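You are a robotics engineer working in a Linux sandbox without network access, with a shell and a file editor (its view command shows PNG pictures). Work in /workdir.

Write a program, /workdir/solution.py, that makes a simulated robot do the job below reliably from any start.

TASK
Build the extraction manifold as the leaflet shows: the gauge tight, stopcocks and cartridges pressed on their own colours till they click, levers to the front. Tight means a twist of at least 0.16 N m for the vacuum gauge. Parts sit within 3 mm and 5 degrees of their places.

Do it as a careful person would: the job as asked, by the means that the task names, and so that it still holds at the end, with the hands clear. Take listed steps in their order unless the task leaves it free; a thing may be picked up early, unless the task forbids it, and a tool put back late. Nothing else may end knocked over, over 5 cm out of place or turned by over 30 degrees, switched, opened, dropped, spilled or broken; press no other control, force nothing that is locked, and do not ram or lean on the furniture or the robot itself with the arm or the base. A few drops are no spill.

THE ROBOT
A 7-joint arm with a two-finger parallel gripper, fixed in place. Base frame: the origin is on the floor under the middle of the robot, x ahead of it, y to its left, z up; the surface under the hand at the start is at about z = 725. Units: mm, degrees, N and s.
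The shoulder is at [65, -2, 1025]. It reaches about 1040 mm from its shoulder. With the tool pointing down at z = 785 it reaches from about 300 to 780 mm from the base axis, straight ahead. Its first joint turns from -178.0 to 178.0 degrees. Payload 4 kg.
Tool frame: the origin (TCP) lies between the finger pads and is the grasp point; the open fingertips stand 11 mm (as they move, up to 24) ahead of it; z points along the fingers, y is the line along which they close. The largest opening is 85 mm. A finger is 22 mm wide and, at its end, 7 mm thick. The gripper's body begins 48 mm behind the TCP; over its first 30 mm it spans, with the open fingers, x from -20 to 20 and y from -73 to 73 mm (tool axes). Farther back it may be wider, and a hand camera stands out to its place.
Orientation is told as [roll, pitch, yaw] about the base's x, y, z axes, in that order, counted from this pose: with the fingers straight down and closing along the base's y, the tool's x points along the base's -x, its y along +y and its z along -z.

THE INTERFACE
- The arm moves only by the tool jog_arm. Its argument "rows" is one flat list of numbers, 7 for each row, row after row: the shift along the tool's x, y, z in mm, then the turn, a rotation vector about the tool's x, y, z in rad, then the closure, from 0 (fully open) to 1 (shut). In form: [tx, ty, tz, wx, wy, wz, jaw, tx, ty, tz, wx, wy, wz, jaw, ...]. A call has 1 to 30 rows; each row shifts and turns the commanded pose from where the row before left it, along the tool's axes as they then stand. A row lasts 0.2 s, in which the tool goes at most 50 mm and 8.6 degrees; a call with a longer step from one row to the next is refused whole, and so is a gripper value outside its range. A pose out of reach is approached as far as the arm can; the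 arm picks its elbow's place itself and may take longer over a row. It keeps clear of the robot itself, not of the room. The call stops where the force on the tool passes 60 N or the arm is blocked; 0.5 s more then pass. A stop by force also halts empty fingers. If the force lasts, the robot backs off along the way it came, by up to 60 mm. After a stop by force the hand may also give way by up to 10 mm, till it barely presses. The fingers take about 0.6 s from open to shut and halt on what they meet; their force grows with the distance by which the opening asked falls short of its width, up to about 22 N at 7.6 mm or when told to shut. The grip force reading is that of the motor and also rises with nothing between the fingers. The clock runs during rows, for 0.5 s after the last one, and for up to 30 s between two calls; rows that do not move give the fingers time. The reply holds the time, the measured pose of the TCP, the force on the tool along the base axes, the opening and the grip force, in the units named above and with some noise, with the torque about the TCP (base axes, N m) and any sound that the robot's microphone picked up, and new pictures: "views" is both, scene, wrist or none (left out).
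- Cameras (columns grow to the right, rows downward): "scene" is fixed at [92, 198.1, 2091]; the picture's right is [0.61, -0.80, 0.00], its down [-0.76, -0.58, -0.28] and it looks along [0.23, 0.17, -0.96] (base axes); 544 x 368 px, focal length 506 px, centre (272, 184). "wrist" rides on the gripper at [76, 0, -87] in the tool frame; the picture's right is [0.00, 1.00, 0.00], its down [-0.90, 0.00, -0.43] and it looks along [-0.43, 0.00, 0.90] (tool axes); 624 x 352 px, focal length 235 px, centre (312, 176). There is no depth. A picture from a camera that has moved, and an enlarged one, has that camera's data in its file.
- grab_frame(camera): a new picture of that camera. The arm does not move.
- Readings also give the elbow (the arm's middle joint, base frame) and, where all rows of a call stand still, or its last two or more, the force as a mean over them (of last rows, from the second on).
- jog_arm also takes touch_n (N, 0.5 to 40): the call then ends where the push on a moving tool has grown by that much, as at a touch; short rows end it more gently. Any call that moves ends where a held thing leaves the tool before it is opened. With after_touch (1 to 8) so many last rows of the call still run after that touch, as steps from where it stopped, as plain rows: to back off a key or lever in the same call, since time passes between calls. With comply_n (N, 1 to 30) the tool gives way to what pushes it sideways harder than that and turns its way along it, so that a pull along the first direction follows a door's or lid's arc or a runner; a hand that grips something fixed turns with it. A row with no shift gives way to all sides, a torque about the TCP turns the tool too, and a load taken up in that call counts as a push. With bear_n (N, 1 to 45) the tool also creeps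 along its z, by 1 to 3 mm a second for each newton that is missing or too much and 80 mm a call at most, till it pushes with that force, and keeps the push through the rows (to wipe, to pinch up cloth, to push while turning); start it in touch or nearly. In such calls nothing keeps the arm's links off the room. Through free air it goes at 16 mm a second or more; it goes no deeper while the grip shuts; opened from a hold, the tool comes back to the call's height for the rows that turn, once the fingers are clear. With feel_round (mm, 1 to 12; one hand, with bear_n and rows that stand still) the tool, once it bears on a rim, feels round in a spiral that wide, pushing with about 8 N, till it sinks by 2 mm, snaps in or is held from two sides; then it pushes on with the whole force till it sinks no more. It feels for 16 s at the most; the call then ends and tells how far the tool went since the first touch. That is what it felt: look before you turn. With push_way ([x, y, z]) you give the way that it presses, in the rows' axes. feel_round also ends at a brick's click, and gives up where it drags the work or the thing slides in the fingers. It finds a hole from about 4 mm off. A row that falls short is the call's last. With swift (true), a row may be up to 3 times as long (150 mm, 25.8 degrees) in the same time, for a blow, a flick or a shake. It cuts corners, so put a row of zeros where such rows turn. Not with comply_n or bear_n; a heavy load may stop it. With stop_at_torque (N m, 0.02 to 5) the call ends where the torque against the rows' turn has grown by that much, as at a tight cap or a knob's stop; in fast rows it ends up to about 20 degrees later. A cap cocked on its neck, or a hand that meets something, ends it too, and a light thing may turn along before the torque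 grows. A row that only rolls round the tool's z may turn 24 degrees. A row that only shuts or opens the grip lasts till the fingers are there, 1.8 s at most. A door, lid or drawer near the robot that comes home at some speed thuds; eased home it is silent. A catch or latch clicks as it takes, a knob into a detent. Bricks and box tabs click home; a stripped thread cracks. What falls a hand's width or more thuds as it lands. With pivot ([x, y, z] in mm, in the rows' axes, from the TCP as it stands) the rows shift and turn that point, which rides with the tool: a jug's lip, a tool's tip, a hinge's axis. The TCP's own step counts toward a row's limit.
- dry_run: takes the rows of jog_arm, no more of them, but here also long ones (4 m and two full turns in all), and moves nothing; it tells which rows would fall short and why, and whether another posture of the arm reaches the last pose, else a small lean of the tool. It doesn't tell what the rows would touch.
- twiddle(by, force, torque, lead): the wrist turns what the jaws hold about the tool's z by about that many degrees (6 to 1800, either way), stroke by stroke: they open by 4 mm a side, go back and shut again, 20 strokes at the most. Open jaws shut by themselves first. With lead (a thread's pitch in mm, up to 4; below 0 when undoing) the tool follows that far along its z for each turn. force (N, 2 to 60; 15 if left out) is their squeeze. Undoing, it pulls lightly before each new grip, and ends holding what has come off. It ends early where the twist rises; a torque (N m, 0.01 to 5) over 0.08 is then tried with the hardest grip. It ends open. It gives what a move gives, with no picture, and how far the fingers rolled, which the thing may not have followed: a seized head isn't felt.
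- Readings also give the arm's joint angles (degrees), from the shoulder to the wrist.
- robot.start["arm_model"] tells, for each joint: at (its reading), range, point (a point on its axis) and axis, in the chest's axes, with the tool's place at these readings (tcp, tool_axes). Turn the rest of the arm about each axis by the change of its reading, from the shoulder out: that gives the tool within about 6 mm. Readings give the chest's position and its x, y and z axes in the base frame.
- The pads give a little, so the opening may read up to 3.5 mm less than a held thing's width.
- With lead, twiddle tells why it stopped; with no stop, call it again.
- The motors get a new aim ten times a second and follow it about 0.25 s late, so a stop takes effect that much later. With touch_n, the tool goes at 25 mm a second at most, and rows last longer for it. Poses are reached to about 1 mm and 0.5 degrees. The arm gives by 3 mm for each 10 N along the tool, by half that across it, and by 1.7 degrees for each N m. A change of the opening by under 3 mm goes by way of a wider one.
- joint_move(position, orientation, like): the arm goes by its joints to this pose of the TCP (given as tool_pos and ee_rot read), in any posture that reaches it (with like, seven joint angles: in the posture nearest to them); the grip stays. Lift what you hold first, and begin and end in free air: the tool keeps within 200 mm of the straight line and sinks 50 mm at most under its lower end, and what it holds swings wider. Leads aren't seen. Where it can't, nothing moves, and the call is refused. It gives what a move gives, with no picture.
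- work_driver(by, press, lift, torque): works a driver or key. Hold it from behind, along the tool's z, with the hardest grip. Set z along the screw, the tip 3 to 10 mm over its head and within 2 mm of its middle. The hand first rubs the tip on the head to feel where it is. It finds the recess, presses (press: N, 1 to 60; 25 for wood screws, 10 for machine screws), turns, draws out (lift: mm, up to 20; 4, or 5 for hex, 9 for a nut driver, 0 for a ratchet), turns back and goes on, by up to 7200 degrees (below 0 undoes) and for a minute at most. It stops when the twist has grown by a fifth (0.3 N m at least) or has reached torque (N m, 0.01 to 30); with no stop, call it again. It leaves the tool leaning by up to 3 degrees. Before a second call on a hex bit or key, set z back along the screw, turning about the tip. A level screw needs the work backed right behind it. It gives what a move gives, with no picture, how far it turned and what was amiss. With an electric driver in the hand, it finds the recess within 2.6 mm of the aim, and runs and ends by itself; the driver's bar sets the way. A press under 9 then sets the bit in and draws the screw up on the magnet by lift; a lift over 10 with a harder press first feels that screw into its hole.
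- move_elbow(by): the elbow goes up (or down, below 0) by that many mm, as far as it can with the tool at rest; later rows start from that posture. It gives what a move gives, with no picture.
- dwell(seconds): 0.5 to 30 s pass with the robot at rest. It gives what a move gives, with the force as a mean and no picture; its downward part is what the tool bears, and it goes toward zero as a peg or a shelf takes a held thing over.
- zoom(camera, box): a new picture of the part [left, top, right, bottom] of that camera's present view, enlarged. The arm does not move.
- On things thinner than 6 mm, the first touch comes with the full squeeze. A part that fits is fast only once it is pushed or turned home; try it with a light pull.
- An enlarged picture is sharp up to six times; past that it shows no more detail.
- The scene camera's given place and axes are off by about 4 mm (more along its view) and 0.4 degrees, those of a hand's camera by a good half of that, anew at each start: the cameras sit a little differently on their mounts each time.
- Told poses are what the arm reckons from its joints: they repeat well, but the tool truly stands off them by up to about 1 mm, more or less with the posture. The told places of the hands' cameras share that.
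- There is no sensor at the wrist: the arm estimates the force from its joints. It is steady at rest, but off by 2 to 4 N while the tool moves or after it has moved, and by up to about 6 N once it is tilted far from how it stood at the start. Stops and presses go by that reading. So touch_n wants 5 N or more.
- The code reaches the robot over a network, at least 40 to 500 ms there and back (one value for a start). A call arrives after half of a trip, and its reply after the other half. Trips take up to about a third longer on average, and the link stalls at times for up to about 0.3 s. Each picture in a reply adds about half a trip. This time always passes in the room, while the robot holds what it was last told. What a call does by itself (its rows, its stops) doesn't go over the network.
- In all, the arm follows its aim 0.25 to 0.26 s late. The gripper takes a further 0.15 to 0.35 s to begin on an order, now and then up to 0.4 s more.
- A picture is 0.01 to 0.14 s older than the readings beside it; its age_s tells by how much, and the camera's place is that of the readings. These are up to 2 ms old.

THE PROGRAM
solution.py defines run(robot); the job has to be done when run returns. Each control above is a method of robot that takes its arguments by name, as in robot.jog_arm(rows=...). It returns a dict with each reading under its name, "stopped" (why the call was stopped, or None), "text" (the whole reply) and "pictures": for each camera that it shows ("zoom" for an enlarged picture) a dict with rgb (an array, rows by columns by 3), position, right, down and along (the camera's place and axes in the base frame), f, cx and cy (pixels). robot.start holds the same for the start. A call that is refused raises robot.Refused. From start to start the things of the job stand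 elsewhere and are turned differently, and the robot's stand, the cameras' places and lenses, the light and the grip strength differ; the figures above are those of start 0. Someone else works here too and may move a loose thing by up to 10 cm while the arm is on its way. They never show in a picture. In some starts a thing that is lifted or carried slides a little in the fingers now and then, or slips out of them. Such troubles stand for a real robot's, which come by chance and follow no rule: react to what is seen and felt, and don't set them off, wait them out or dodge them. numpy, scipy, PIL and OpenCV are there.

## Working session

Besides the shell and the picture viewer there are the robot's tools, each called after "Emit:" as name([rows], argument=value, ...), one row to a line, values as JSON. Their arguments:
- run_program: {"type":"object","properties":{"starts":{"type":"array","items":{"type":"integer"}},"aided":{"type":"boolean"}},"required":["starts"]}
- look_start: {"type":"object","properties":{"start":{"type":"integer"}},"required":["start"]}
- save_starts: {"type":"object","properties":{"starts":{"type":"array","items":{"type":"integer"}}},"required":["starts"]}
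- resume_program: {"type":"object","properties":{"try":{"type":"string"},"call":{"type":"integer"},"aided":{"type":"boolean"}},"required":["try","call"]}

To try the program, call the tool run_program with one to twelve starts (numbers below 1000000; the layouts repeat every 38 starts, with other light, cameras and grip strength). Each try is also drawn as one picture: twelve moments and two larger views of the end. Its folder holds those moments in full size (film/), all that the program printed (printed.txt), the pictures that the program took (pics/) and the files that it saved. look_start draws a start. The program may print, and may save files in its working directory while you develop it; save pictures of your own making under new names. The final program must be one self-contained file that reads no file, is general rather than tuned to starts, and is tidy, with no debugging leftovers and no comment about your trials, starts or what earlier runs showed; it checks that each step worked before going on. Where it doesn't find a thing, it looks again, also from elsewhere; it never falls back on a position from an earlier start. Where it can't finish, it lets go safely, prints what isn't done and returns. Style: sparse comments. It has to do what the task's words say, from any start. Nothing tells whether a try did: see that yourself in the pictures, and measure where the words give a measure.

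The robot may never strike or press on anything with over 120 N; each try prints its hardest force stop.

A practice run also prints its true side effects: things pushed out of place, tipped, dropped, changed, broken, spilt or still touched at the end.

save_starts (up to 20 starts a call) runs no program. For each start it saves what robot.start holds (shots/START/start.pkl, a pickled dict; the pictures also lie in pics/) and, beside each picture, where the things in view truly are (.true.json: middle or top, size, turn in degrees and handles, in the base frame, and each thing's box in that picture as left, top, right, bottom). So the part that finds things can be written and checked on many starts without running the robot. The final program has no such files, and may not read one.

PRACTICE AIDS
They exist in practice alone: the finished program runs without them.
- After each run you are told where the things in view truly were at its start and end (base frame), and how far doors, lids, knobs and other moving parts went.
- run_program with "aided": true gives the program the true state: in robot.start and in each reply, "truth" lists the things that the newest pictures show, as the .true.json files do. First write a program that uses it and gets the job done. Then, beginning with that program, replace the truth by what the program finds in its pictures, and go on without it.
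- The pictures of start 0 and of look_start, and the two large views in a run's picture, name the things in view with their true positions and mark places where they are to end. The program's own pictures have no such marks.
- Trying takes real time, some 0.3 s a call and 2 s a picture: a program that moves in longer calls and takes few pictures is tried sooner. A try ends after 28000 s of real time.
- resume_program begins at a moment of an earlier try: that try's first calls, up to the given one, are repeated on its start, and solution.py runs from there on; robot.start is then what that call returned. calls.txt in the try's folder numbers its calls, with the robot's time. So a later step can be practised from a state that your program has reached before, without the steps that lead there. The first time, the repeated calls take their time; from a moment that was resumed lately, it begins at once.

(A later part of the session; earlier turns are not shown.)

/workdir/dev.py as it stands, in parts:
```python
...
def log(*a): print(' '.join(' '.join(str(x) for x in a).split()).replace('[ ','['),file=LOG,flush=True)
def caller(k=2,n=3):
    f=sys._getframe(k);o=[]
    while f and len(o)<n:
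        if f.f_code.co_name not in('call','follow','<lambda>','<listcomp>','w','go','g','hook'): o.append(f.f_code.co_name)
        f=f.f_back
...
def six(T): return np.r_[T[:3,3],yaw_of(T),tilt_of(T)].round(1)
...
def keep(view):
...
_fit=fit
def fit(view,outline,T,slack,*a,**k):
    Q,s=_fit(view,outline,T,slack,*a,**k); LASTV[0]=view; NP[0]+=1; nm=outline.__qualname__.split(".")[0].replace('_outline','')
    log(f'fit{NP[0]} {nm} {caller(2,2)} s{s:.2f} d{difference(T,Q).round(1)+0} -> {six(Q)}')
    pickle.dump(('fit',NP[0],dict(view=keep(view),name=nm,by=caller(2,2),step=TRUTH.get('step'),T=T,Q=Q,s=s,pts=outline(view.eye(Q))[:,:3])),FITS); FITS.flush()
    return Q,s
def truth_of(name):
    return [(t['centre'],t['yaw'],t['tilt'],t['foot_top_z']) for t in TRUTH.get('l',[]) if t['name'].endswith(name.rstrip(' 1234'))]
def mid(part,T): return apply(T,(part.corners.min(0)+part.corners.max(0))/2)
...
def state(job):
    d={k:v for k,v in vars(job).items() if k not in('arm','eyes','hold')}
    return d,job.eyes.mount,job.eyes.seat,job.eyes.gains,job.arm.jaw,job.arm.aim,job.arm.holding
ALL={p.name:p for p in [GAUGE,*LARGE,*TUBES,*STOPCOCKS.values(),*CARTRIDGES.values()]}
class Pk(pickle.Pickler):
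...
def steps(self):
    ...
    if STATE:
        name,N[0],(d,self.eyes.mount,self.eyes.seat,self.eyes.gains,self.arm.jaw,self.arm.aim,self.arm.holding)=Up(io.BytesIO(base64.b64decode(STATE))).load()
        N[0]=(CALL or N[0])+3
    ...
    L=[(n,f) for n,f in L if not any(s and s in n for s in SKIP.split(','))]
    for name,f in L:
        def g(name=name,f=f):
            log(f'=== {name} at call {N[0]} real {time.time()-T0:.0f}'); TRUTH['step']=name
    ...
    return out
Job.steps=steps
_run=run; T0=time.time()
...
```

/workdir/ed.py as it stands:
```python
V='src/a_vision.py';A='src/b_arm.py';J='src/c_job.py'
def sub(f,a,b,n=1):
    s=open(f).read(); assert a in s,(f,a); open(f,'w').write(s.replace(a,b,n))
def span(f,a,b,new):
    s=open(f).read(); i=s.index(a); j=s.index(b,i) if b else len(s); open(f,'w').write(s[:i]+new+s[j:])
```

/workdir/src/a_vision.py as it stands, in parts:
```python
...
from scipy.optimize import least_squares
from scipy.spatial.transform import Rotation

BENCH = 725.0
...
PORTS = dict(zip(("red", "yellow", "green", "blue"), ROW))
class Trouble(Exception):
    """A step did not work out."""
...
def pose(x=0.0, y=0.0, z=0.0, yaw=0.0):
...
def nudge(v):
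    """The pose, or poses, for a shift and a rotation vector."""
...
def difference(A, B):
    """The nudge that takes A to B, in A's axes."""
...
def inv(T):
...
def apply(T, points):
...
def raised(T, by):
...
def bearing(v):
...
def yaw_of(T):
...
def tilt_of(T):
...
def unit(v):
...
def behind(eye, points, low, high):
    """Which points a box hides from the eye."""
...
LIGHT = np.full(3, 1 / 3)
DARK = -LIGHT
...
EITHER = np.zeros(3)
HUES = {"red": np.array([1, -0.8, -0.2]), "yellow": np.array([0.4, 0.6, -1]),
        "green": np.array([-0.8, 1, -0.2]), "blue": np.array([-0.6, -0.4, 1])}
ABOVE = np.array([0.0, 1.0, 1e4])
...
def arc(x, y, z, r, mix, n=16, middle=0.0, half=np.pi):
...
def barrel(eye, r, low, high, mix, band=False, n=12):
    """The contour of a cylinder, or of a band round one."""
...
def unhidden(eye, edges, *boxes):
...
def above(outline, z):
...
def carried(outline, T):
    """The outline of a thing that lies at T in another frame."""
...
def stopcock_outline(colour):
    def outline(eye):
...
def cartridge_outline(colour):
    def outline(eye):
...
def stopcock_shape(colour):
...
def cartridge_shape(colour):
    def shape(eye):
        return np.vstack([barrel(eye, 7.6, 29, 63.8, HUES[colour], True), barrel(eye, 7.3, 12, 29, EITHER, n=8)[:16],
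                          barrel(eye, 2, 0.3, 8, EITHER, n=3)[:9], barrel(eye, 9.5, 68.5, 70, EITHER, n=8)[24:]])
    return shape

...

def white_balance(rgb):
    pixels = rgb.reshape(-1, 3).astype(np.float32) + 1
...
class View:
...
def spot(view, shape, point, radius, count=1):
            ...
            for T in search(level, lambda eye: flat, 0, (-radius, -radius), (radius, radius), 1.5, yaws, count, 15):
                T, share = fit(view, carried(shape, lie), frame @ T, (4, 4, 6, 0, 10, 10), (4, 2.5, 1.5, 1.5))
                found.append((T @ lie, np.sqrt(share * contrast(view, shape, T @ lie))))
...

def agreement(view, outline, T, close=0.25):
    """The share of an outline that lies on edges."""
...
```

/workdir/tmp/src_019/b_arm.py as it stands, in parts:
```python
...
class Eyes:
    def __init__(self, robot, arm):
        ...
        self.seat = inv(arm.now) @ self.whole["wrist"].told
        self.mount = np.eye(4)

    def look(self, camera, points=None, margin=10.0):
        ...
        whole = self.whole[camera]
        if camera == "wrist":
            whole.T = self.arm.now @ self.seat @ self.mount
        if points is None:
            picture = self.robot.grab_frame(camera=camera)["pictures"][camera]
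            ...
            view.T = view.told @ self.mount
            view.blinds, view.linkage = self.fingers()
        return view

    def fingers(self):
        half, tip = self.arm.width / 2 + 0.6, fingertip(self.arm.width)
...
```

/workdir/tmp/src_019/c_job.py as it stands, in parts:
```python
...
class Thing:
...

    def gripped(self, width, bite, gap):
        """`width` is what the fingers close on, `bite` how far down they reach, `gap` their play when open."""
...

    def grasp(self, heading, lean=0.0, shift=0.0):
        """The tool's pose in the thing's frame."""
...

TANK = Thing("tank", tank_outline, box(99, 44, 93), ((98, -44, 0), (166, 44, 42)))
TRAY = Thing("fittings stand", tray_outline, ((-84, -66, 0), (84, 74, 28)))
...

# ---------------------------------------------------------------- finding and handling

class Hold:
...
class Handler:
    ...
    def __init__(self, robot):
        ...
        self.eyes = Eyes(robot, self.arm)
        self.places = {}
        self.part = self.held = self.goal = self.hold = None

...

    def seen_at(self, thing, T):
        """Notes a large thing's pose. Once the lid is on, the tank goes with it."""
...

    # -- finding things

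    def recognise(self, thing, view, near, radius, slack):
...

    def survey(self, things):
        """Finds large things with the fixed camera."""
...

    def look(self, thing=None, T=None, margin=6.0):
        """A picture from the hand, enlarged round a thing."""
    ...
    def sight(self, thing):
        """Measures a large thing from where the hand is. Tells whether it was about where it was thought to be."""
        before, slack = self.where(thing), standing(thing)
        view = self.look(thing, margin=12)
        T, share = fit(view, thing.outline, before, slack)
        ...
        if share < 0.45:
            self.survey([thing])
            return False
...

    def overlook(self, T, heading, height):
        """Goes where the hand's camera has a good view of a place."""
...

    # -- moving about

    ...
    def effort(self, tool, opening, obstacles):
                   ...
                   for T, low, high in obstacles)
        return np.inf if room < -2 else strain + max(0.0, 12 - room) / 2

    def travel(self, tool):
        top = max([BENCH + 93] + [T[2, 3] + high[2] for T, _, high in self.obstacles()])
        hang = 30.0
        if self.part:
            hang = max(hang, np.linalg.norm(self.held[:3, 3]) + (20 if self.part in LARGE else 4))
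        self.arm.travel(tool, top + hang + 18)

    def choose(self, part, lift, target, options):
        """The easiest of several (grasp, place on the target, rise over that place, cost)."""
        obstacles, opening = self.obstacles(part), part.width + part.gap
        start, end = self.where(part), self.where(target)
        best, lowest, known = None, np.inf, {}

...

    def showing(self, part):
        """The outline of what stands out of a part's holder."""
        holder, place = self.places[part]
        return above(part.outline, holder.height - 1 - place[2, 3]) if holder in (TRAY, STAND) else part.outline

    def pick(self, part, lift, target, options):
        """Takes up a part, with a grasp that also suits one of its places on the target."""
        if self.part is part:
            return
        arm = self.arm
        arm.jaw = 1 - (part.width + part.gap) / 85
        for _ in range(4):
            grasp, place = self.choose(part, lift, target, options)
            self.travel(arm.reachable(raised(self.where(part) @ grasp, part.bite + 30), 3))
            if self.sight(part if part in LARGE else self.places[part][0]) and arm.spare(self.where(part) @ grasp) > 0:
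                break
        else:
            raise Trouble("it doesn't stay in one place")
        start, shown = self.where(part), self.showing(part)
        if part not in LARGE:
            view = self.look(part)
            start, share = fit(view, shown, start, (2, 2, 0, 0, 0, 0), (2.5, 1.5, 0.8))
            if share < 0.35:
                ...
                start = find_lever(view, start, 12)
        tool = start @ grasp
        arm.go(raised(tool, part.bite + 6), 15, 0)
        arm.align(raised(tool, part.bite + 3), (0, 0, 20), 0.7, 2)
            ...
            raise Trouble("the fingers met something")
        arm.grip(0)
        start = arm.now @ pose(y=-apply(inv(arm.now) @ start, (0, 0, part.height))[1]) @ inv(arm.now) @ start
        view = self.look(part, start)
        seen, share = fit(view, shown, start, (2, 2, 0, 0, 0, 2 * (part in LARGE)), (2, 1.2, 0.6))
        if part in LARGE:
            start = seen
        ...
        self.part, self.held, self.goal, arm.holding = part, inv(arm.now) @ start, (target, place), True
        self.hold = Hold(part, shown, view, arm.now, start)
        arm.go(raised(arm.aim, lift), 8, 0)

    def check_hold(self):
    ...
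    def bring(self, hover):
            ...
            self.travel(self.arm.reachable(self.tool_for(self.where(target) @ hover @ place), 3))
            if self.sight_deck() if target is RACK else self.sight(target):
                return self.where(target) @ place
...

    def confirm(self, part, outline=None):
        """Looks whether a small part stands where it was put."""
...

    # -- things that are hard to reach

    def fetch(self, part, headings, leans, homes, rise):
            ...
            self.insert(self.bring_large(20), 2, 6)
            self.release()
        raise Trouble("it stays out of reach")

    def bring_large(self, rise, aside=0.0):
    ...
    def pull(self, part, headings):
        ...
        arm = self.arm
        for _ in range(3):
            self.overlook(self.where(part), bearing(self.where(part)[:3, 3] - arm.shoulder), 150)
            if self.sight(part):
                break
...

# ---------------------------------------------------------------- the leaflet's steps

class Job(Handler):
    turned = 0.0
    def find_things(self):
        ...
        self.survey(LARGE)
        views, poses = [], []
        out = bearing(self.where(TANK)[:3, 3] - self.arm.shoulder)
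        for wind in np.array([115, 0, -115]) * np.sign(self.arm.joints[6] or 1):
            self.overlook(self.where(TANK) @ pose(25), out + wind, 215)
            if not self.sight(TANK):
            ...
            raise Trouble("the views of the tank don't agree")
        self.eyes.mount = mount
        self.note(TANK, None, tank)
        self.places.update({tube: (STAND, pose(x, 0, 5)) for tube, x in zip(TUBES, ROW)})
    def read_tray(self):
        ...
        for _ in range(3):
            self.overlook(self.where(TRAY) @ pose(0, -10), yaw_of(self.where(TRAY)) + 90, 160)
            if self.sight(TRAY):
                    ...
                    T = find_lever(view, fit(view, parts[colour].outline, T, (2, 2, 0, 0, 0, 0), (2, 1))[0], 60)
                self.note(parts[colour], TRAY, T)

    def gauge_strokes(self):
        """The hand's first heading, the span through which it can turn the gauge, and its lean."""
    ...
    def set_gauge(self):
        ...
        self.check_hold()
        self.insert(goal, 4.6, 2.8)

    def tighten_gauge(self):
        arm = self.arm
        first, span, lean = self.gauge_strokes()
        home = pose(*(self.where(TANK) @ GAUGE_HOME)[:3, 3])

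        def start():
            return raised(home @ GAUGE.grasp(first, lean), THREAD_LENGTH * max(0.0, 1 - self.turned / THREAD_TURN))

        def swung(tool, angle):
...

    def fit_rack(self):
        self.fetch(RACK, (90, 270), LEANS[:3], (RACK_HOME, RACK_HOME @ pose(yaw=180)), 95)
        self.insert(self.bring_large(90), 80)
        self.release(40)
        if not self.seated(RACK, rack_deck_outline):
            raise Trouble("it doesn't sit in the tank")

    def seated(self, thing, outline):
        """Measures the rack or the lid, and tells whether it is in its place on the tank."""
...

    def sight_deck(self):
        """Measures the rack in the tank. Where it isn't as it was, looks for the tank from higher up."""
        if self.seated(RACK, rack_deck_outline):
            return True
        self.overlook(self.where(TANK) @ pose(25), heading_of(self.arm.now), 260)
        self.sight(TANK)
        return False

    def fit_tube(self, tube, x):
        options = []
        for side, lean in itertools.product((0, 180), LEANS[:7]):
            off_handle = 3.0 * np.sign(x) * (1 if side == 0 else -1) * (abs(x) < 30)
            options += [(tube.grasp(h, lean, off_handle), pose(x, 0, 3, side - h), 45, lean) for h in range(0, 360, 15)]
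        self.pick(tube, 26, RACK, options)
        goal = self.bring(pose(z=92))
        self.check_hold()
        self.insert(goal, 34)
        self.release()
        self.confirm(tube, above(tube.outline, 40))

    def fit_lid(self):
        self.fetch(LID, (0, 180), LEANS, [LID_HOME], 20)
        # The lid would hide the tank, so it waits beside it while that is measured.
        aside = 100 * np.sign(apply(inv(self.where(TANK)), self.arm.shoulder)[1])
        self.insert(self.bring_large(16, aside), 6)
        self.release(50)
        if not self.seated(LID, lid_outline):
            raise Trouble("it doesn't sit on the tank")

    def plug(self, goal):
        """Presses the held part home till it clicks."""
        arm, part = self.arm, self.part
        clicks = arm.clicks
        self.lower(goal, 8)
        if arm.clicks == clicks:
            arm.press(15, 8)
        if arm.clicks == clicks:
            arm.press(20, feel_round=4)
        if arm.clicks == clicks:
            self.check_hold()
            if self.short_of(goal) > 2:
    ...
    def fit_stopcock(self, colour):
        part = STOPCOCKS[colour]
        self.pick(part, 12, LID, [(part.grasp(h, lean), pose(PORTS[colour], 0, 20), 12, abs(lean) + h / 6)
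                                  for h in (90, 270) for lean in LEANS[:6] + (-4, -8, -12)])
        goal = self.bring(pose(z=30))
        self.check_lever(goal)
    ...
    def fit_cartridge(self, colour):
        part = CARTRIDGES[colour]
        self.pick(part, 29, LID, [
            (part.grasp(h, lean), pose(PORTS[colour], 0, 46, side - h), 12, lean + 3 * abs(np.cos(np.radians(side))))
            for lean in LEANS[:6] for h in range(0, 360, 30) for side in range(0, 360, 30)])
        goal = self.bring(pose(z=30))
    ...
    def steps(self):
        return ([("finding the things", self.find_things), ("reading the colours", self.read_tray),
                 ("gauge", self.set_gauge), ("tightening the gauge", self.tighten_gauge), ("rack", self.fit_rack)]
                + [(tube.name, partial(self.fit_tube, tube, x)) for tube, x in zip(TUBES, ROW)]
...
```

```bash
cd /workdir && cat > tmp/e.py <<'E'
from ed import *
# ---- vision
sub(V,'''        return np.vstack([barrel(eye, 7.6, 29, 63.8, HUES[colour], True), barrel(eye, 7.3, 12, 29, EITHER, n=8)[:16],
                          barrel(eye, 2, 0.3, 8, EITHER, n=3)[:9], barrel(eye, 9.5, 68.5, 70, EITHER, n=8)[24:]])
''','''        body = [barrel(eye, 7.6, 29, 63.8, HUES[colour], True), barrel(eye, 7.3, 12, 29, EITHER, n=8)[:16],
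                barrel(eye, 2, 0.3, 8, EITHER, n=3)[:9]]
        top = arc(0, 0, 70, 6.37, DARK) if eye[2] > np.hypot(*eye[:2]) else barrel(eye, 9.5, 68.5, 70, EITHER, n=8)[24:]
        return np.vstack([unhidden(eye, body, ((-8, -8, 68), (8, 8, 70)), ((-6, -6, 12), (6, 6, 28))), top])
''')
sub(V,'def agreement','''def triangulate(first, second, shape, T):
    """Fixes a round thing, spotted at T in one picture, with a second picture."""
    T = T @ pose(yaw=bearing(first.eye(T)))
    ray = unit(first.T[:3, 3] - T[:3, 3])
    poses = [pose(*depth * ray) @ T @ nudge([0, 0, 0, 0, tilt, 0]) for depth in range(-24, 25, 2) for tilt in range(-30, 31, 6)]
    T, share = fit(first, shape, best_of(second, shape, np.array(poses), 2), (5, 5, 5, 10, 10, 0), ROUGHLY, second)
    return T, np.sqrt(share * min(contrast(view, shape, T) for view in (first, second)))


def agreement''')
sub(V,'(4, 4, 6, 0, 10, 10), (4, 2.5, 1.5, 1.5))','(4, 4, 6, 0, 10, 10), ROUGHLY)')
sub(V,'def white_balance','ROUGHLY = (4, 2.5, 1.5, 1.5)\n\n\ndef white_balance')
# ---- arm
sub(A,'''        self.mount = np.eye(4)
''','''        self.mount = self.scene_error = np.eye(4)
''')
sub(A,'''        if camera == "wrist":
            whole.T = self.arm.now @ self.seat @ self.mount
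''','''        whole.T = self.arm.now @ self.seat @ self.mount if camera == "wrist" else self.scene_error @ whole.told
''')
sub(A,'''self.fingers()
        return view''','''self.fingers()
        else:
            view.T = self.scene_error @ view.told
        return view''')
# ---- things
span(J,'    def gripped(self','    def grasp(self','''    def gripped(self, width, bite, gap, shape=None):
        """`width` is what the fingers close on, `bite` how far down they reach, `gap` their play when open."""
        self.width, self.bite, self.gap, self.shape = width, bite, gap, shape
        return self

''')
span(J,'TANK = Thing(','LARGE = ','''TANK = Thing("tank", tank_outline, box(96, 40, 13), ((-99, -44, 0), (99, -34, 93)), ((-99, 34, 0), (99, 44, 93)),
             ((-99, -44, 0), (-90, 44, 93)), ((90, -44, 0), (99, 44, 93)),
             ((98, -44, 0), (166, 44, 3)), ((128, -18, 0), (164, 18, 42)), ((98, -6, 0), (130, 6, 30)))
TRAY = Thing("fittings stand", tray_outline, ((-84, -66, 0), (84, 74, 28)))
STAND = Thing("tube stand", stand_outline, box(84, 22, 26))
RACK = Thing("rack", rack_outline, box(89, 33, 8), box(86, 15, 37), box(8, 5, 71)).gripped(16, 22, 14)
LID = Thing("lid", lid_outline, box(98, 42, 14), box(84, 13, 28)).gripped(26, 11.5, 14)
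GAUGE = Thing("gauge", gauge_outline, box(5, 5, 17), ((-19, -19, 17), (19, 19, 32))).gripped(40, 14.5, 12, gauge_shape)
TUBES = [Thing(f"tube {i + 1}", tube_outline, box(7.5, 7.5, 66)).gripped(16, 18, 11, tube_shape) for i in range(4)]
STOPCOCKS = {c: Thing(f"{c} stopcock", stopcock_outline(c), box(6.5, 6.5, 34), ((-3, -16, 11), (3, 0, 31)))
             .gripped(13, 19, 11, stopcock_shape(c)) for c in PORTS}
CARTRIDGES = {c: Thing(f"{c} cartridge", cartridge_outline(c), box(7, 7, 66), ((-9, -9, 66), (9, 9, 70)))
              .gripped(19, 18, 10, cartridge_shape(c)) for c in PORTS}

''')
# ---- handler
sub(J,'''        self.places = {}
''','''        self.places = {}    # thing: its holder and its pose on that
        self.slots = {}     # small part: the place where it was kept
        self.goals = {}     # part: the place that it was last taken up for
        self.lost = {}      # part: the point where it was last known
        self.fitted = set()
''')
sub(J,'''    # -- finding things
''','''    def lose(self, part):
        T = self.arm.now @ self.held if part is self.part else self.where(part)
        self.lost[part], self.part = apply(T, (0, 0, part.height / 2)), None
        del self.places[part]

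    # -- finding things
''')
span(J,'    def survey(self, things):','    def look(self, thing','''    def survey(self, things, levels=(BENCH,)):
        """Finds large things with the fixed camera."""
        missing, shoulder = list(things), self.arm.shoulder[:2]
        for view, enough in zip(self.scene_views(), (0.6, 0.55, 0.5, 0.45, 0.4)):
            corners = view.on_plane(view.size * [[0, 0], [1, 0], [0, 1], [1, 1]], BENCH)[:, :2]
            low, high = (np.clip(c, shoulder - 980, shoulder + 980) for c in (corners.min(0), corners.max(0)))
            for thing in list(missing):
                for z in levels:
                    near = search(view, thing.outline, z, low, high, count=1)[0]
                    closer = self.eyes.look("scene", apply(near, thing.corners), 45)
                    T, share = self.recognise(thing, closer, near, 50, (8, 8, 8, 0, 0, 3))
                    if share > enough and abs(T[2, 3] - z) < 45:
                        self.seen_at(thing, pose(*closer.on_plane(closer.project(T[:3, 3]), z), yaw_of(T)))
                        missing.remove(thing)
                        break
            if not missing:
                return
        raise Trouble("not found: " + ", ".join(thing.name for thing in missing))

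''')
sub(J,'''        before, slack = self.where(thing), standing(thing)
''','''        if thing is RACK and RACK in self.fitted:
            return self.sight_deck()
        before, slack = self.where(thing), standing(thing)
''')
sub(J,'self.survey([thing])','self.survey([thing], [before[2, 3]])')
span(J,'    def overlook(self','    # -- moving about','''    def sight_deck(self):
        """Measures the rack in the tank. Where it isn't as it was, looks for the tank from higher up."""
        if self.stands(RACK):
            return True
        self.overlook(self.where(TANK) @ pose(25), 260)
        self.sight(TANK)
        return False

    def showing(self, part):
        """The outline of what stands out of a part's holder."""
        holder, place = self.places[part]
        if holder in (TRAY, STAND):
            return above(part.outline, holder.height - 1 - place[2, 3])
        if holder is RACK:
            return above(part.outline, 40)
        return rack_deck_outline if (part, holder) == (RACK, TANK) and place[2, 3] < 50 else part.outline

    def stands(self, part):
        """Measures a part from where the hand is. Tells whether it stands where it was thought to."""
        before, view = self.where(part), self.look(part)
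        slack = (2, 2, 1, 0, 0, 1) if part in LARGE else (2, 2, 0, 0, 0, 0)
        T, share = fit(view, self.showing(part), before, slack, (2.5, 1.5, 0.8))
        if share < 0.35 or np.linalg.norm(difference(before, T)[:3]) > 3:
            return False
        if part in STOPCOCKS.values() and part not in self.fitted:
            T = find_lever(view, T, 180 if part in self.lost else 12)
        self.note(part, self.places[part][0], T)
        return True

    def expect(self, part):
        if not self.stands(part):
            self.lose(part)
            raise Trouble("it isn't where it should be")

    def overlook(self, T, height, heading=None):
        """Goes where the hand's camera has a good view of a place."""
        if heading is None:
            heading = bearing(T[:3, 3] - self.arm.shoulder) + np.clip(self.arm.joints[6], -120, 120)
        self.travel(self.arm.reachable(hand(T[:3, 3] + (0, 0, height), heading)))

''')
sub(J,'''        return np.inf if room < -2''','''        room = min(room, (apply(tool, balls[:, :3])[:, 2] - balls[:, 3]).min() - BENCH)
        return np.inf if room < -2''')
span(J,'''    def showing(self, part):
        """The outline of what stands out of a part's holder."""
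        holder, place = self.places[part]
        return above(part.outline, holder.height''','    def pick(self','')
sub(J,'''        if self.part is part:
            return
''','')
span(J,'            if self.sight(part if part in LARGE else','        tool = start @ grasp','''            if self.sight(part if part in LARGE else self.places[part][0]) and arm.spare(self.where(part) @ grasp) > 0:
                break
        else:
            raise Trouble("it doesn't stay in one place")
        if part not in LARGE:
            self.expect(part)
        start, shown = self.where(part), self.showing(part)
''')
span(J,'        tool = start @ grasp\n','        start = arm.now @ pose(y','''        self.close_on(start @ grasp, part.bite)
''')
sub(J,'''        self.hold = Hold(part, shown, view, arm.now, start)
        arm.go(raised(arm.aim, lift), 8, 0)
''','''        self.hold, self.goals[part] = Hold(part, shown, view, arm.now, start), self.goal
        arm.go(raised(arm.aim, lift), 8, 0)

    def close_on(self, tool, clear):
        """Comes down to a grasp from `clear` above it, and shuts the fingers."""
        arm = self.arm
        arm.go(raised(tool, clear + 6), 15, 0)
        arm.align(raised(tool, clear + 3), (0, 0, 20), 0.7, 2)
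        if not arm.go(tool, 3, touch_n=9) and arm.now[2, 3] > tool[2, 3] + 2.5:
            raise Trouble("the fingers met something")
        arm.grip(0)
''')
sub(J,'if self.sight_deck() if target is RACK else self.sight(target):','if self.sight(target):')
span(J,'    def confirm(self','    # -- things that are hard','''    def put_back(self):
        self.goal, origin = self.places[self.part], self.where(self.part)
        self.travel(self.arm.reachable(self.tool_for(raised(origin, 45)), 3))
        self.insert(origin, 25, 6)
        self.release()

    def back_off(self):
        """Gets the hand empty and up into free air. A part that may be fast already is let go where it is."""
        arm = self.arm
        if arm.holding:
            target, place = self.goal
            if np.linalg.norm(difference(self.where(target) @ place, arm.now @ self.held)[:3]) > 4:
                with suppress(Trouble):
                    self.put_back()
        if arm.holding:
            with suppress(Trouble):
                arm.go(raised(arm.aim, BENCH - arm.aim[2, 3]), 4, 0, touch_n=7)
        if self.part:
            self.lose(self.part)
        if arm.jaw == 1:
            arm.grip(arm.width + 12)
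        self.travel(arm.reachable(raised(arm.now, max(5.0, BENCH + 220 - arm.now[2, 3]))))

''')
sub(J,'self.overlook(self.where(part), bearing(self.where(part)[:3, 3] - arm.shoulder), 150)','self.overlook(self.where(part), 150, bearing(self.where(part)[:3, 3] - arm.shoulder))')
sub(J,'''# ---------------------------------------------------------------- the leaflet's steps

class Job(Handler):''','''# ---------------------------------------------------------------- parts that have fallen

class Rescuer(Handler):
    def regain(self, part):
        """Finds a lost part. Unless it stands on the manifold, it is made ready to be picked again."""
        haunts = [known[part] for known in (self.goals, self.slots) if part in known]
        for _ in range(6):
            if any(self.stands_at(part, *haunt) for haunt in haunts):
                break
            if part in LARGE:
                self.survey([part], (BENCH, BENCH + TANK.height))
                break
            T = self.seek(part)
            holders = [holder for holder, place in haunts
                       if tilt_of(T) < 10 and np.linalg.norm((self.where(holder) @ place - T)[:3, 3]) < 6]
            if holders:
                self.note(part, holders[0], T)
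                break
            self.fitted.discard(part)
            self.set_right(part, T)
        else:
            raise Trouble("it can't be stood up")
        del self.lost[part]

    def stands_at(self, part, holder, place):
        T = self.where(holder) @ place
        if np.hypot(*(T[:2, 3] - self.lost[part][:2])) > 120:
            return False
        for _ in range(3):
            self.overlook(self.where(holder) @ place, part.height + 75)
            if part in LARGE or self.sight(holder):
                break
        self.places[part] = holder, place
        if not self.stands(part):
            del self.places[part]
        return part in self.places

    # -- seeking

    def peer(self, camera, points, margin):
        """A picture in which the known parts don't count."""
        view = self.eyes.look(camera, np.array(points), margin)
        for thing in self.places:
            if thing not in LARGE or camera == "wrist":
                more = -2 if thing in LARGE else 3 if camera == "wrist" else 6
                view.blinds += [(self.where(thing), np.subtract(low, more), np.add(high, more)) for low, high in thing.boxes]
        return view

    def leads(self, part, shape):
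        """Lines of sight, each as a point and a direction, on which a lost part may lie."""
        last, scene = np.r_[self.lost[part][:2], BENCH + 20], self.eyes.whole["scene"]
        yield last, ABOVE
        tiles = sorted((last + (x, y, 0) for x, y in itertools.product(range(-810, 811, 270), repeat=2)),
                       key=lambda tile: np.linalg.norm(tile - last))
        tiles = [tile for tile in tiles if np.hypot(*(tile - self.arm.shoulder)[:2]) < 1000
                 and scene.shows(tile + arc(0, 0, 0, 120, EITHER)[:, :3]).any()]
        for _ in itertools.islice(self.scene_views(), 1, 3):
            for tile in tiles:
                for T in distinct(spot(self.peer("scene", [tile], 175), shape, tile, 150, 4), 0.45):
                    closer = self.peer("scene", [T[:3, 3]], 70)
                    for T in distinct(spot(closer, shape, T[:3, 3], 30), 0.6):
                        yield T[:3, 3], closer.T[:3, 3] - T[:3, 3]
        for point in last + np.array([(0, 0, 0), (90, 90, 0), (90, -90, 0), (-90, -90, 0), (-90, 90, 0)]):
            self.view_from(point, 260)
            view = self.peer("wrist", [point], 130)
            for T in distinct(spot(view, shape, point, 110, 3), 0.6):
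                yield T[:3, 3], view.T[:3, 3] - T[:3, 3]

    def view_from(self, point, height, other_eye=None):
        """Goes over a point, with the camera on a side from which little hides it, and away from an earlier one."""
        arm, obstacles = self.arm, self.obstacles()
        out = (point - arm.shoulder)[:2]
        over = np.r_[arm.shoulder[:2] + unit(out) * np.clip(np.linalg.norm(out), 340, 850), max(point[2] + height, self.top() + 45)]
        ring = point + arc(0, 0, 3, 15, EITHER)[:, :3]

        def cost(tool):
            eye = (tool @ self.eyes.seat)[:3, 3]
            hidden = np.any([behind(apply(inv(T), eye), apply(inv(T), ring), *box) for T, *box in obstacles], 0).mean()
            close = 0.0 if other_eye is None else max(0.0, 115 - np.hypot(*(eye - other_eye)[:2])) / 60
            return hidden + close + abs(arm.wind(tool) - arm.joints[6]) / 2000

        self.travel(min((arm.reachable(hand(over, bearing(out) + wind)) for wind in range(-140, 141, 20)), key=cost))

    def seek(self, part):
        """A lost part's pose, from two pictures by the hand's camera."""
        middle = pose(z=part.height / 2)
        shape, tried = carried(part.shape, inv(middle)), []
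        for point, way in self.leads(part, shape):
            points = [point + way * (BENCH + height - point[2]) / way[2] for height in (12, 40, 75, 120, 150)]
            if any(np.linalg.norm(points[0] - earlier) < 15 for earlier in tried[1:]):
                continue
            tried.append(points[0])
            points[1:] = [p for p in points[1:] if self.room(p) < 45]
            self.view_from(points[0], 150)
            first = self.peer("wrist", points, 65)
            found = sorted((f for p in points for f in spot(first, shape, p, 45)), key=lambda f: -f[1])[:5]
            if found[0][1] < 0.5:
                continue
            self.view_from(found[0][0][:3, 3], 110, first.T[:3, 3])
            second = self.peer("wrist", [found[0][0][:3, 3]], 60)
            T, score = max((triangulate(first, second, shape, T) for T, _ in found), key=lambda f: f[1])
            if score > 0.5:
                turns = [T @ inv(middle) @ pose(yaw=yaw) for yaw in range(0, 360, 5 if part in STOPCOCKS.values() else 360)]
                return max(turns, key=lambda T: contrast(first, lever_shape, T) + contrast(second, lever_shape, T))
        raise Trouble("it can't be found")

    # -- standing a part up

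    def room(self, points):
        return np.min([distance_to(apply(inv(T), points), *box) for T, *box in self.obstacles()], 0)

    def side_grasps(self, part, T):
        """Ways to take a fallen part across its upper end, or else from end to end: (grasp, cost)."""
        obstacles, dip = self.obstacles(), min(part.width / 2, 8) - 0.7
        for heading, lean in itertools.product(bearing(T[:3, 2]) + np.arange(0, 360, 30), range(-40, 61, 5)):
            along = abs(hand((0, 0, 0), heading)[:3, 1] @ T[:3, 2])
            if 0.2 < along < 0.97:
                continue
            tool = hand(apply(T, (0, 0, 0.79 * part.height)), heading, lean)
            low, high = extent(part, inv(tool) @ T, 1)
            tip = fingertip(high - low)
            tool = raised(tool @ pose(0, (low + high) / 2, 11 - tip), 11 * (abs(tool[2, 0]) + abs(tool[2, 2])) - dip)
            half = (high - low + part.gap) / 2
            fingers = [(x, side * (half + y), tip - z) for x in (-11, 0, 11) for side in (-1, 1)
                       for y, z in ((0, 0), (8, 0), (16, 12), (0, 30), (20, 35))]
            room = [self.room(apply(raised(tool, rise), fingers)).min() for rise in (3, 12, 30)]
            if min(room) > 0:
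                yield inv(T) @ tool, self.effort(tool, 2 * half, obstacles) + 20 * along + max(0.0, 6 - room[1]) + abs(lean) / 10

    def clearing(self, near):
        """A bare place on the bench, as a pose whose x is a way from which the hand can come at it slantwise."""
        known = np.vstack([apply(self.where(thing), thing.corners) for thing in LARGE] + [self.bench])[:, :2]
        grid = np.mgrid[-1000:1000:20, -1000:1000:20].reshape(2, -1).T
        grid = np.array([(*p, BENCH + 8) for p in grid[Delaunay(known).find_simplex(grid) >= 0]])
        costs = np.linalg.norm(grid - near, axis=1) / 60 + np.maximum(0, 95 - self.room(grid)) / 3
        obstacles, plans = self.obstacles(), []
        for i in np.argsort(costs)[:200]:
            for way in bearing(grid[i] - self.arm.shoulder) + np.array([-80, 80]):
                effort = self.effort(hand(grid[i], way + 180, 50) @ pose(z=-20), 40, obstacles)
                plans.append((pose(*grid[i, :2], BENCH, way), -costs[i] - effort))
        for T in distinct(sorted(plans, key=lambda plan: -plan[1]), -np.inf):
            self.overlook(T, self.top() + 60 - BENCH)
            image, seen = self.eyes.look("wrist", T[None, :3, 3], 80).plan(T[:2, 3] - 45, (45, 45), 2, BENCH)
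            if np.linalg.norm(slopes(image, LIGHT, 1.0, 0.04), axis=2)[seen].max() < 0.7 or np.linalg.norm(T[:3, 3] - near) < 70:
                return T
        raise Trouble("there is no room to turn it")

    def set_right(self, part, T):
        """Stands a fallen part in its slot. Where no grasp allows that, lays it on the bench so that one will."""
        arm, (holder, slot) = self.arm, self.slots[part]
        grasps = [(grasp, cost) for grasp, cost in self.side_grasps(part, T) if cost < np.inf]
        if not grasps:
            raise Trouble("it lies where the fingers can't get at it")
        try:
            grasp, place = self.choose(part, T, 20, holder, [
                (grasp, slot @ pose(yaw=yaw), 35, cost + (180 - tilt_of(grasp)) / 4)
                for grasp, cost in grasps if tilt_of(grasp) > 125 for yaw in range(0, 360, 15)])
            self.overlook(self.where(holder) @ slot, part.height + 75)
            self.sight(holder)
        except OutOfReach:
            holder, clearing, options = None, self.clearing(T[:3, 3]), []
            for (grasp, cost), lean in itertools.product(grasps, range(-40, 71, 5)):
                lie = hand((0, 0, 0), 0, lean) @ inv(grasp)
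                lie = pose(yaw=-bearing(lie[:3, 2])) @ pose(*-apply(lie, (0, 0, part.height / 2))) @ lie
                if tilt_of(lie) > 45:
                    askew = abs(tilt_of(lie) - (48 if part is GAUGE else 90))
                    options += [(grasp, clearing @ pose(0, 0, -extent(part, lie, 2)[0], yaw) @ lie, 20,
                                 cost + askew + abs(yaw) / 5) for yaw in (0, 15, -15, 180)]
            grasp, place = self.choose(part, T, 20, None, options)
        width = np.ptp(extent(part, inv(grasp), 1))
        arm.jaw = max(0.0, 1 - (width + part.gap) / 85)
        self.travel(arm.reachable(raised(T @ grasp, 45), 3))
        self.close_on(T @ grasp, 25)
        if arm.width < min(width, part.width) - 6:
            raise Trouble("the fingers didn't get a proper hold")
        self.note(part, None, T)
        self.part, self.held, self.goal, arm.holding = part, inv(arm.now) @ T, (holder, place), True
        self.held[1, 3] = inv(grasp)[1, 3] if arm.width > width - 4 else 0
        arm.go(raised(arm.aim, 20), 5, 0)
        goal = self.where(holder) @ place
        self.travel(arm.reachable(self.tool_for(raised(goal, 45)), 3))
        if holder:
            T = arm.now @ self.held
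            T, share = fit(self.look(part, T), part.shape, T, (1.5, 1.5, 3, 4, 4, 0), (4, 2.5, 1.5, 1))
            if share > 0.35:
                self.held = inv(arm.now) @ T
            self.insert(goal, holder.height - slot[2, 3])
        else:
            arm.go(self.tool_for(raised(goal, 12)), 10, 0)
            arm.go(self.tool_for(raised(goal, -8)), 2, 0, touch_n=7)
        self.release()
        self.lose(part)


# ---------------------------------------------------------------- the leaflet's steps

class Job(Rescuer):''')
sub(J,'''# ---------------------------------------------------------------- finding and handling
''','''def extent(part, T, axis):
    """From where to where a round part at T reaches along an axis."""
    ends = []
    for low, high in part.boxes:
        corners = np.array(list(itertools.product(*zip(low, high))), float)
        if low[0] == low[1]:
            corners[:, :2] = corners[:, :1] * unit(T[axis, :2])
        ends += list(apply(T, corners)[:, axis])
    return min(ends), max(ends)


def distinct(found, enough):
    """The best few of some sorted (pose, score), one for each place."""
    poses = []
    for T, score in found:
        if score > enough and len(poses) < 6 and all(np.linalg.norm((T - other)[:3, 3]) > 35 for other in poses):
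            poses.append(T)
    return poses


# ---------------------------------------------------------------- finding and handling
''')
sub(V,'from scipy.spatial.transform','from scipy.spatial import Delaunay\nfrom scipy.spatial.transform')
sub(J,'''    def travel(self, tool):
        top = max([BENCH + 93] + [T[2, 3] + high[2] for T, _, high in self.obstacles()])
''','''    def top(self):
        return max([BENCH + TANK.height] + [T[2, 3] + high[2] for T, _, high in self.obstacles()])

    def travel(self, tool):
''')
sub(J,'top + hang + 18','self.top() + hang + 18')
sub(J,'def choose(self, part, lift, target, options):','def choose(self, part, start, lift, target, options):')
sub(J,'''        start, end = self.where(part), self.where(target)
''','''        end = self.where(target)
''')
sub(J,'self.choose(part, lift, target, options)','self.choose(part, self.where(part), lift, target, options)')
# ---- job
sub(J,'''        views, poses = [], []
''','''        views, poses, surveyed = [], [], self.where(TANK)
        self.bench = np.vstack([apply(self.where(thing), thing.corners) for thing in LARGE])
''')
sub(J,'pose(25), out + wind, 215)','pose(25), 215, out + wind)')
sub(J,'''        self.eyes.mount = mount
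''','''        self.eyes.mount, self.eyes.scene_error = mount, pose(*(tank - surveyed)[:2, 3])
''')
sub(J,'pose(0, -10), yaw_of(self.where(TRAY)) + 90, 160)','pose(0, -10), 160, yaw_of(self.where(TRAY)) + 90)')
sub(J,'''                self.note(parts[colour], TRAY, T)
''','''                self.note(parts[colour], TRAY, T)
        self.slots = {part: place for part, place in self.places.items() if part not in LARGE}
''')
sub(J,'''        self.insert(goal, 4.6, 2.8)

    def tighten_gauge(self):
''','''        self.insert(goal, 4.6, 2.8)
        self.turned = 0.0

    def fit_gauge(self):
        if self.places[GAUGE][0] is not TANK:
            self.set_gauge()
        self.tighten_gauge()

    def tighten_gauge(self):
''')
sub(J,'''                arm.grip(0)
            sink =''','''                arm.grip(0)
            if arm.width < GAUGE.width - 5:
                self.lose(GAUGE)
                raise Trouble("it isn't on its block")
            sink =''')
span(J,'    def fit_rack(self):','    def fit_tube','''    def seated(self, thing):
        holder, place = self.places[thing]
        return holder is TANK and place[2, 3] < TANK.height - 3

    def fit_rack(self):
        if not self.seated(RACK):
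            self.fetch(RACK, (90, 270), LEANS[:3], (RACK_HOME, RACK_HOME @ pose(yaw=180)), 95)
            self.insert(self.bring_large(90), 80)
            self.release(40)
            self.expect(RACK)
        self.fitted.add(RACK)

''')
sub(J,'''    def fit_tube(self, tube, x):
''','''    def fit_tube(self, tube, x):
        if self.places[tube][0] is RACK:
            return
''')
sub(J,'self.confirm(tube, above(tube.outline, 40))','self.expect(tube)')
sub(J,'''    def fit_lid(self):
''','''    def fit_lid(self):
        if self.seated(LID):
            return
''')
sub(J,'''        if not self.seated(LID, lid_outline):
            raise Trouble("it doesn't sit on the tank")
''','''        self.expect(LID)
''')
sub(J,'''        self.release()
        self.confirm(part)
''','''        self.fitted.add(part)
        self.release()
        self.expect(part)
''')
sub(J,'''        part = STOPCOCKS[colour]
''','''        part = STOPCOCKS[colour]
        if part in self.fitted:
            return
''')
sub(J,'''        part = CARTRIDGES[colour]
''','''        part = CARTRIDGES[colour]
        if part in self.fitted:
            return
''')
sub(J,'''("gauge", self.set_gauge), ("tightening the gauge", self.tighten_gauge), ("rack"''','''("gauge", self.fit_gauge), ("rack"''')
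sub(J,'''        for _ in range(3):
            try:
                step()''','''        for _ in range(5):
            try:
                for part in list(self.lost):
                    self.regain(part)
                step()''')
# seated belongs to the handler
sub(J,'''    def seated(self, thing):
        holder, place = self.places[thing]
        return holder is TANK and place[2, 3] < TANK.height - 3

    def fit_rack(self):
        if not self.seated(RACK):
            self.fetch(RACK, (90, 270), LEANS[:3], (RACK_HOME, RACK_HOME @ pose(yaw=180)), 95)
            self.insert(self.bring_large(90), 80)
            self.release(40)
            self.expect(RACK)
        self.fitted.add(RACK)
''','''    def fit_rack(self):
        if self.seated(RACK):
            return
        self.fetch(RACK, (90, 270), LEANS[:3], (RACK_HOME, RACK_HOME @ pose(yaw=180)), 95)
        self.insert(self.bring_large(90), 80)
        self.release(40)
        self.expect(RACK)
''')
span(J,'    def seen_at(self','    def lose(self','''    def seated(self, thing):
        """Whether the rack or the lid is in its place in or on the tank."""
        holder, place = self.places.get(thing, (None, None))
        return holder is TANK and place[2, 3] < TANK.height - 3

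    def seen_at(self, thing, T):
        """Notes a large thing's pose. Once the lid is on, the tank goes with it."""
        holder, place = self.places.get(thing, (None, None))
        if self.seated(thing):
            self.note(TANK, None, T @ inv(place))
        else:
            self.note(thing, holder, T)

''')
sub(J,'if thing is RACK and RACK in self.fitted:','if thing is RACK and self.seated(RACK):')
sub(J,'if (part, holder) == (RACK, TANK) and place[2, 3] < 50 else','if part is RACK and self.seated(RACK) else')
s=open(J).read().replace('self.fitted = set()','self.fast = set()   # the parts that have clicked home').replace('self.fitted','self.fast'); open(J,'w').write(s)
# dev
D='dev.py'
sub(D,"job.eyes.mount,job.eyes.seat","(job.eyes.mount,job.eyes.scene_error),job.eyes.seat")
sub(D,"(d,self.eyes.mount,self.eyes.seat","(d,(self.eyes.mount,self.eyes.scene_error),self.eyes.seat")
sub(D,'''    Q,s=_fit(view,outline,T,slack,*a,**k); LASTV''','''    Q,s=_fit(view,outline,T,slack,*a,**k)
    if caller(2,1) in('spot','triangulate'): return Q,s
    LASTV''')
sub(D,'def truth_of','''def record(view,outline,Q,s,nm):
    NP[0]+=1; log(f'fit{NP[0]} {nm} s{s:.2f} -> {six(Q)}')
    pickle.dump(('fit',NP[0],dict(view=keep(view),name=nm,by=nm,step=TRUTH.get('step'),T=Q,Q=Q,s=s,pts=outline(view.eye(Q))[:,:3])),FITS); FITS.flush()
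_spot=spot
def spot(view,shape,point,radius,*a):
    F=_spot(view,shape,point,radius,*a); record(view,shape,*F[0],f'spot{radius}'); return F
_tri=triangulate
def triangulate(a,b,shape,T):
    Q,s=_tri(a,b,shape,T); record(b,shape,Q,s,'tri'); return Q,s
_seek=Rescuer.seek
def hook(self,part):
    log('SEEK',part.name,self.lost[part].round()); T=_seek(self,part); c=mid(part,T); t=truth_of(part.name); t=min(t,key=lambda t:np.linalg.norm(t[0]-c)) if t else None
    log('FOUND',part.name,c.round(),'tilt %.0f'%tilt_of(T),*(('err',(c-t[0]).round(1),'true tilt',t[2]) if t else ())); return T
Rescuer.seek=hook
_choose=Handler.choose
def hook(self,part,start,lift,target,options):
    g,p=_choose(self,part,start,lift,target,options)
    if 'set_right' in caller(2,2): e=self.where(target)@p; log('PLAN',target and target.name,'leans %.0f %.0f'%(180-tilt_of(start@g),180-tilt_of(e@g)),'along %.1f'%g[2,1],'to',six(e))
    return g,p
Handler.choose=hook
def truth_of''')
span(D,'    for name,f in L:\n','Job.steps=steps','''    return L
def attempt(self,name,step):
    log(f'=== {name} at call {N[0]} real {time.time()-T0:.0f}'); TRUTH['step']=name; save(self); return _attempt(self,name,step)
def save(self):
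    with open(f'state_{N[0]}.pkl','wb') as o: Pk(o).dump((TRUTH['step'],N[0],state(self)))
_attempt=Job.attempt; Job.attempt=attempt; _ti=Trouble.__init__
def hook(s,*a): _ti(s,*a); log('!!!',TRUTH.get('step'),a,caller(2,4),'TRUTH',truth_of(TRUTH.get('step','?')))
Trouble.__init__=hook
_regain=Rescuer.regain
def hook(self,part): log('== regain at call',N[0]); save(self); _regain(self,part); log('== regained',getattr(self.places[part][0],'name',None),f'real {time.time()-T0:.0f}')
Rescuer.regain=hook
''')
E
PYTHONPATH=. python3 tmp/e.py && cat > tmp/x_drop3.py <<'E'

RNG=np.random.default_rng(int(time.time()*1000)%99999)
def _run(robot):
    job=Job(robot); steps=dict(job.steps()); cs=list(RNG.permutation(list(PORTS)))
    steps['finding the things'](); steps['reading the colours']()
    lid=job.places[LID]; rack=job.places[RACK]; names=['tube %d'%RNG.integers(1,5),cs[0]+' cartridge',cs[1]+' stopcock','gauge']
    for name in names:
        part=ALL[name]; DROP[name]=RNG.uniform(.25,.55); TRUTH['step']=name; log('===',name)
        job.places[LID]=(TANK,LID_HOME); job.places[RACK]=(TANK,RACK_HOME)
        with suppress(Trouble): steps[name]()
        job.places[LID]=lid; job.places[RACK]=rack
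        for _ in range(3):
            with suppress(Trouble): job.back_off()
            if part not in job.lost: break
            try: job.regain(part)
            except Trouble as e:
                if 'be found' in str(e): break
        with suppress(Trouble): job.back_off()
        job.lost.pop(part,None)
E
python3 mk.py --extra tmp/x_drop3.py && python3 -m pyflakes src/c_job.py 2>/dev/null | head -3
```

```text
(no output)
```

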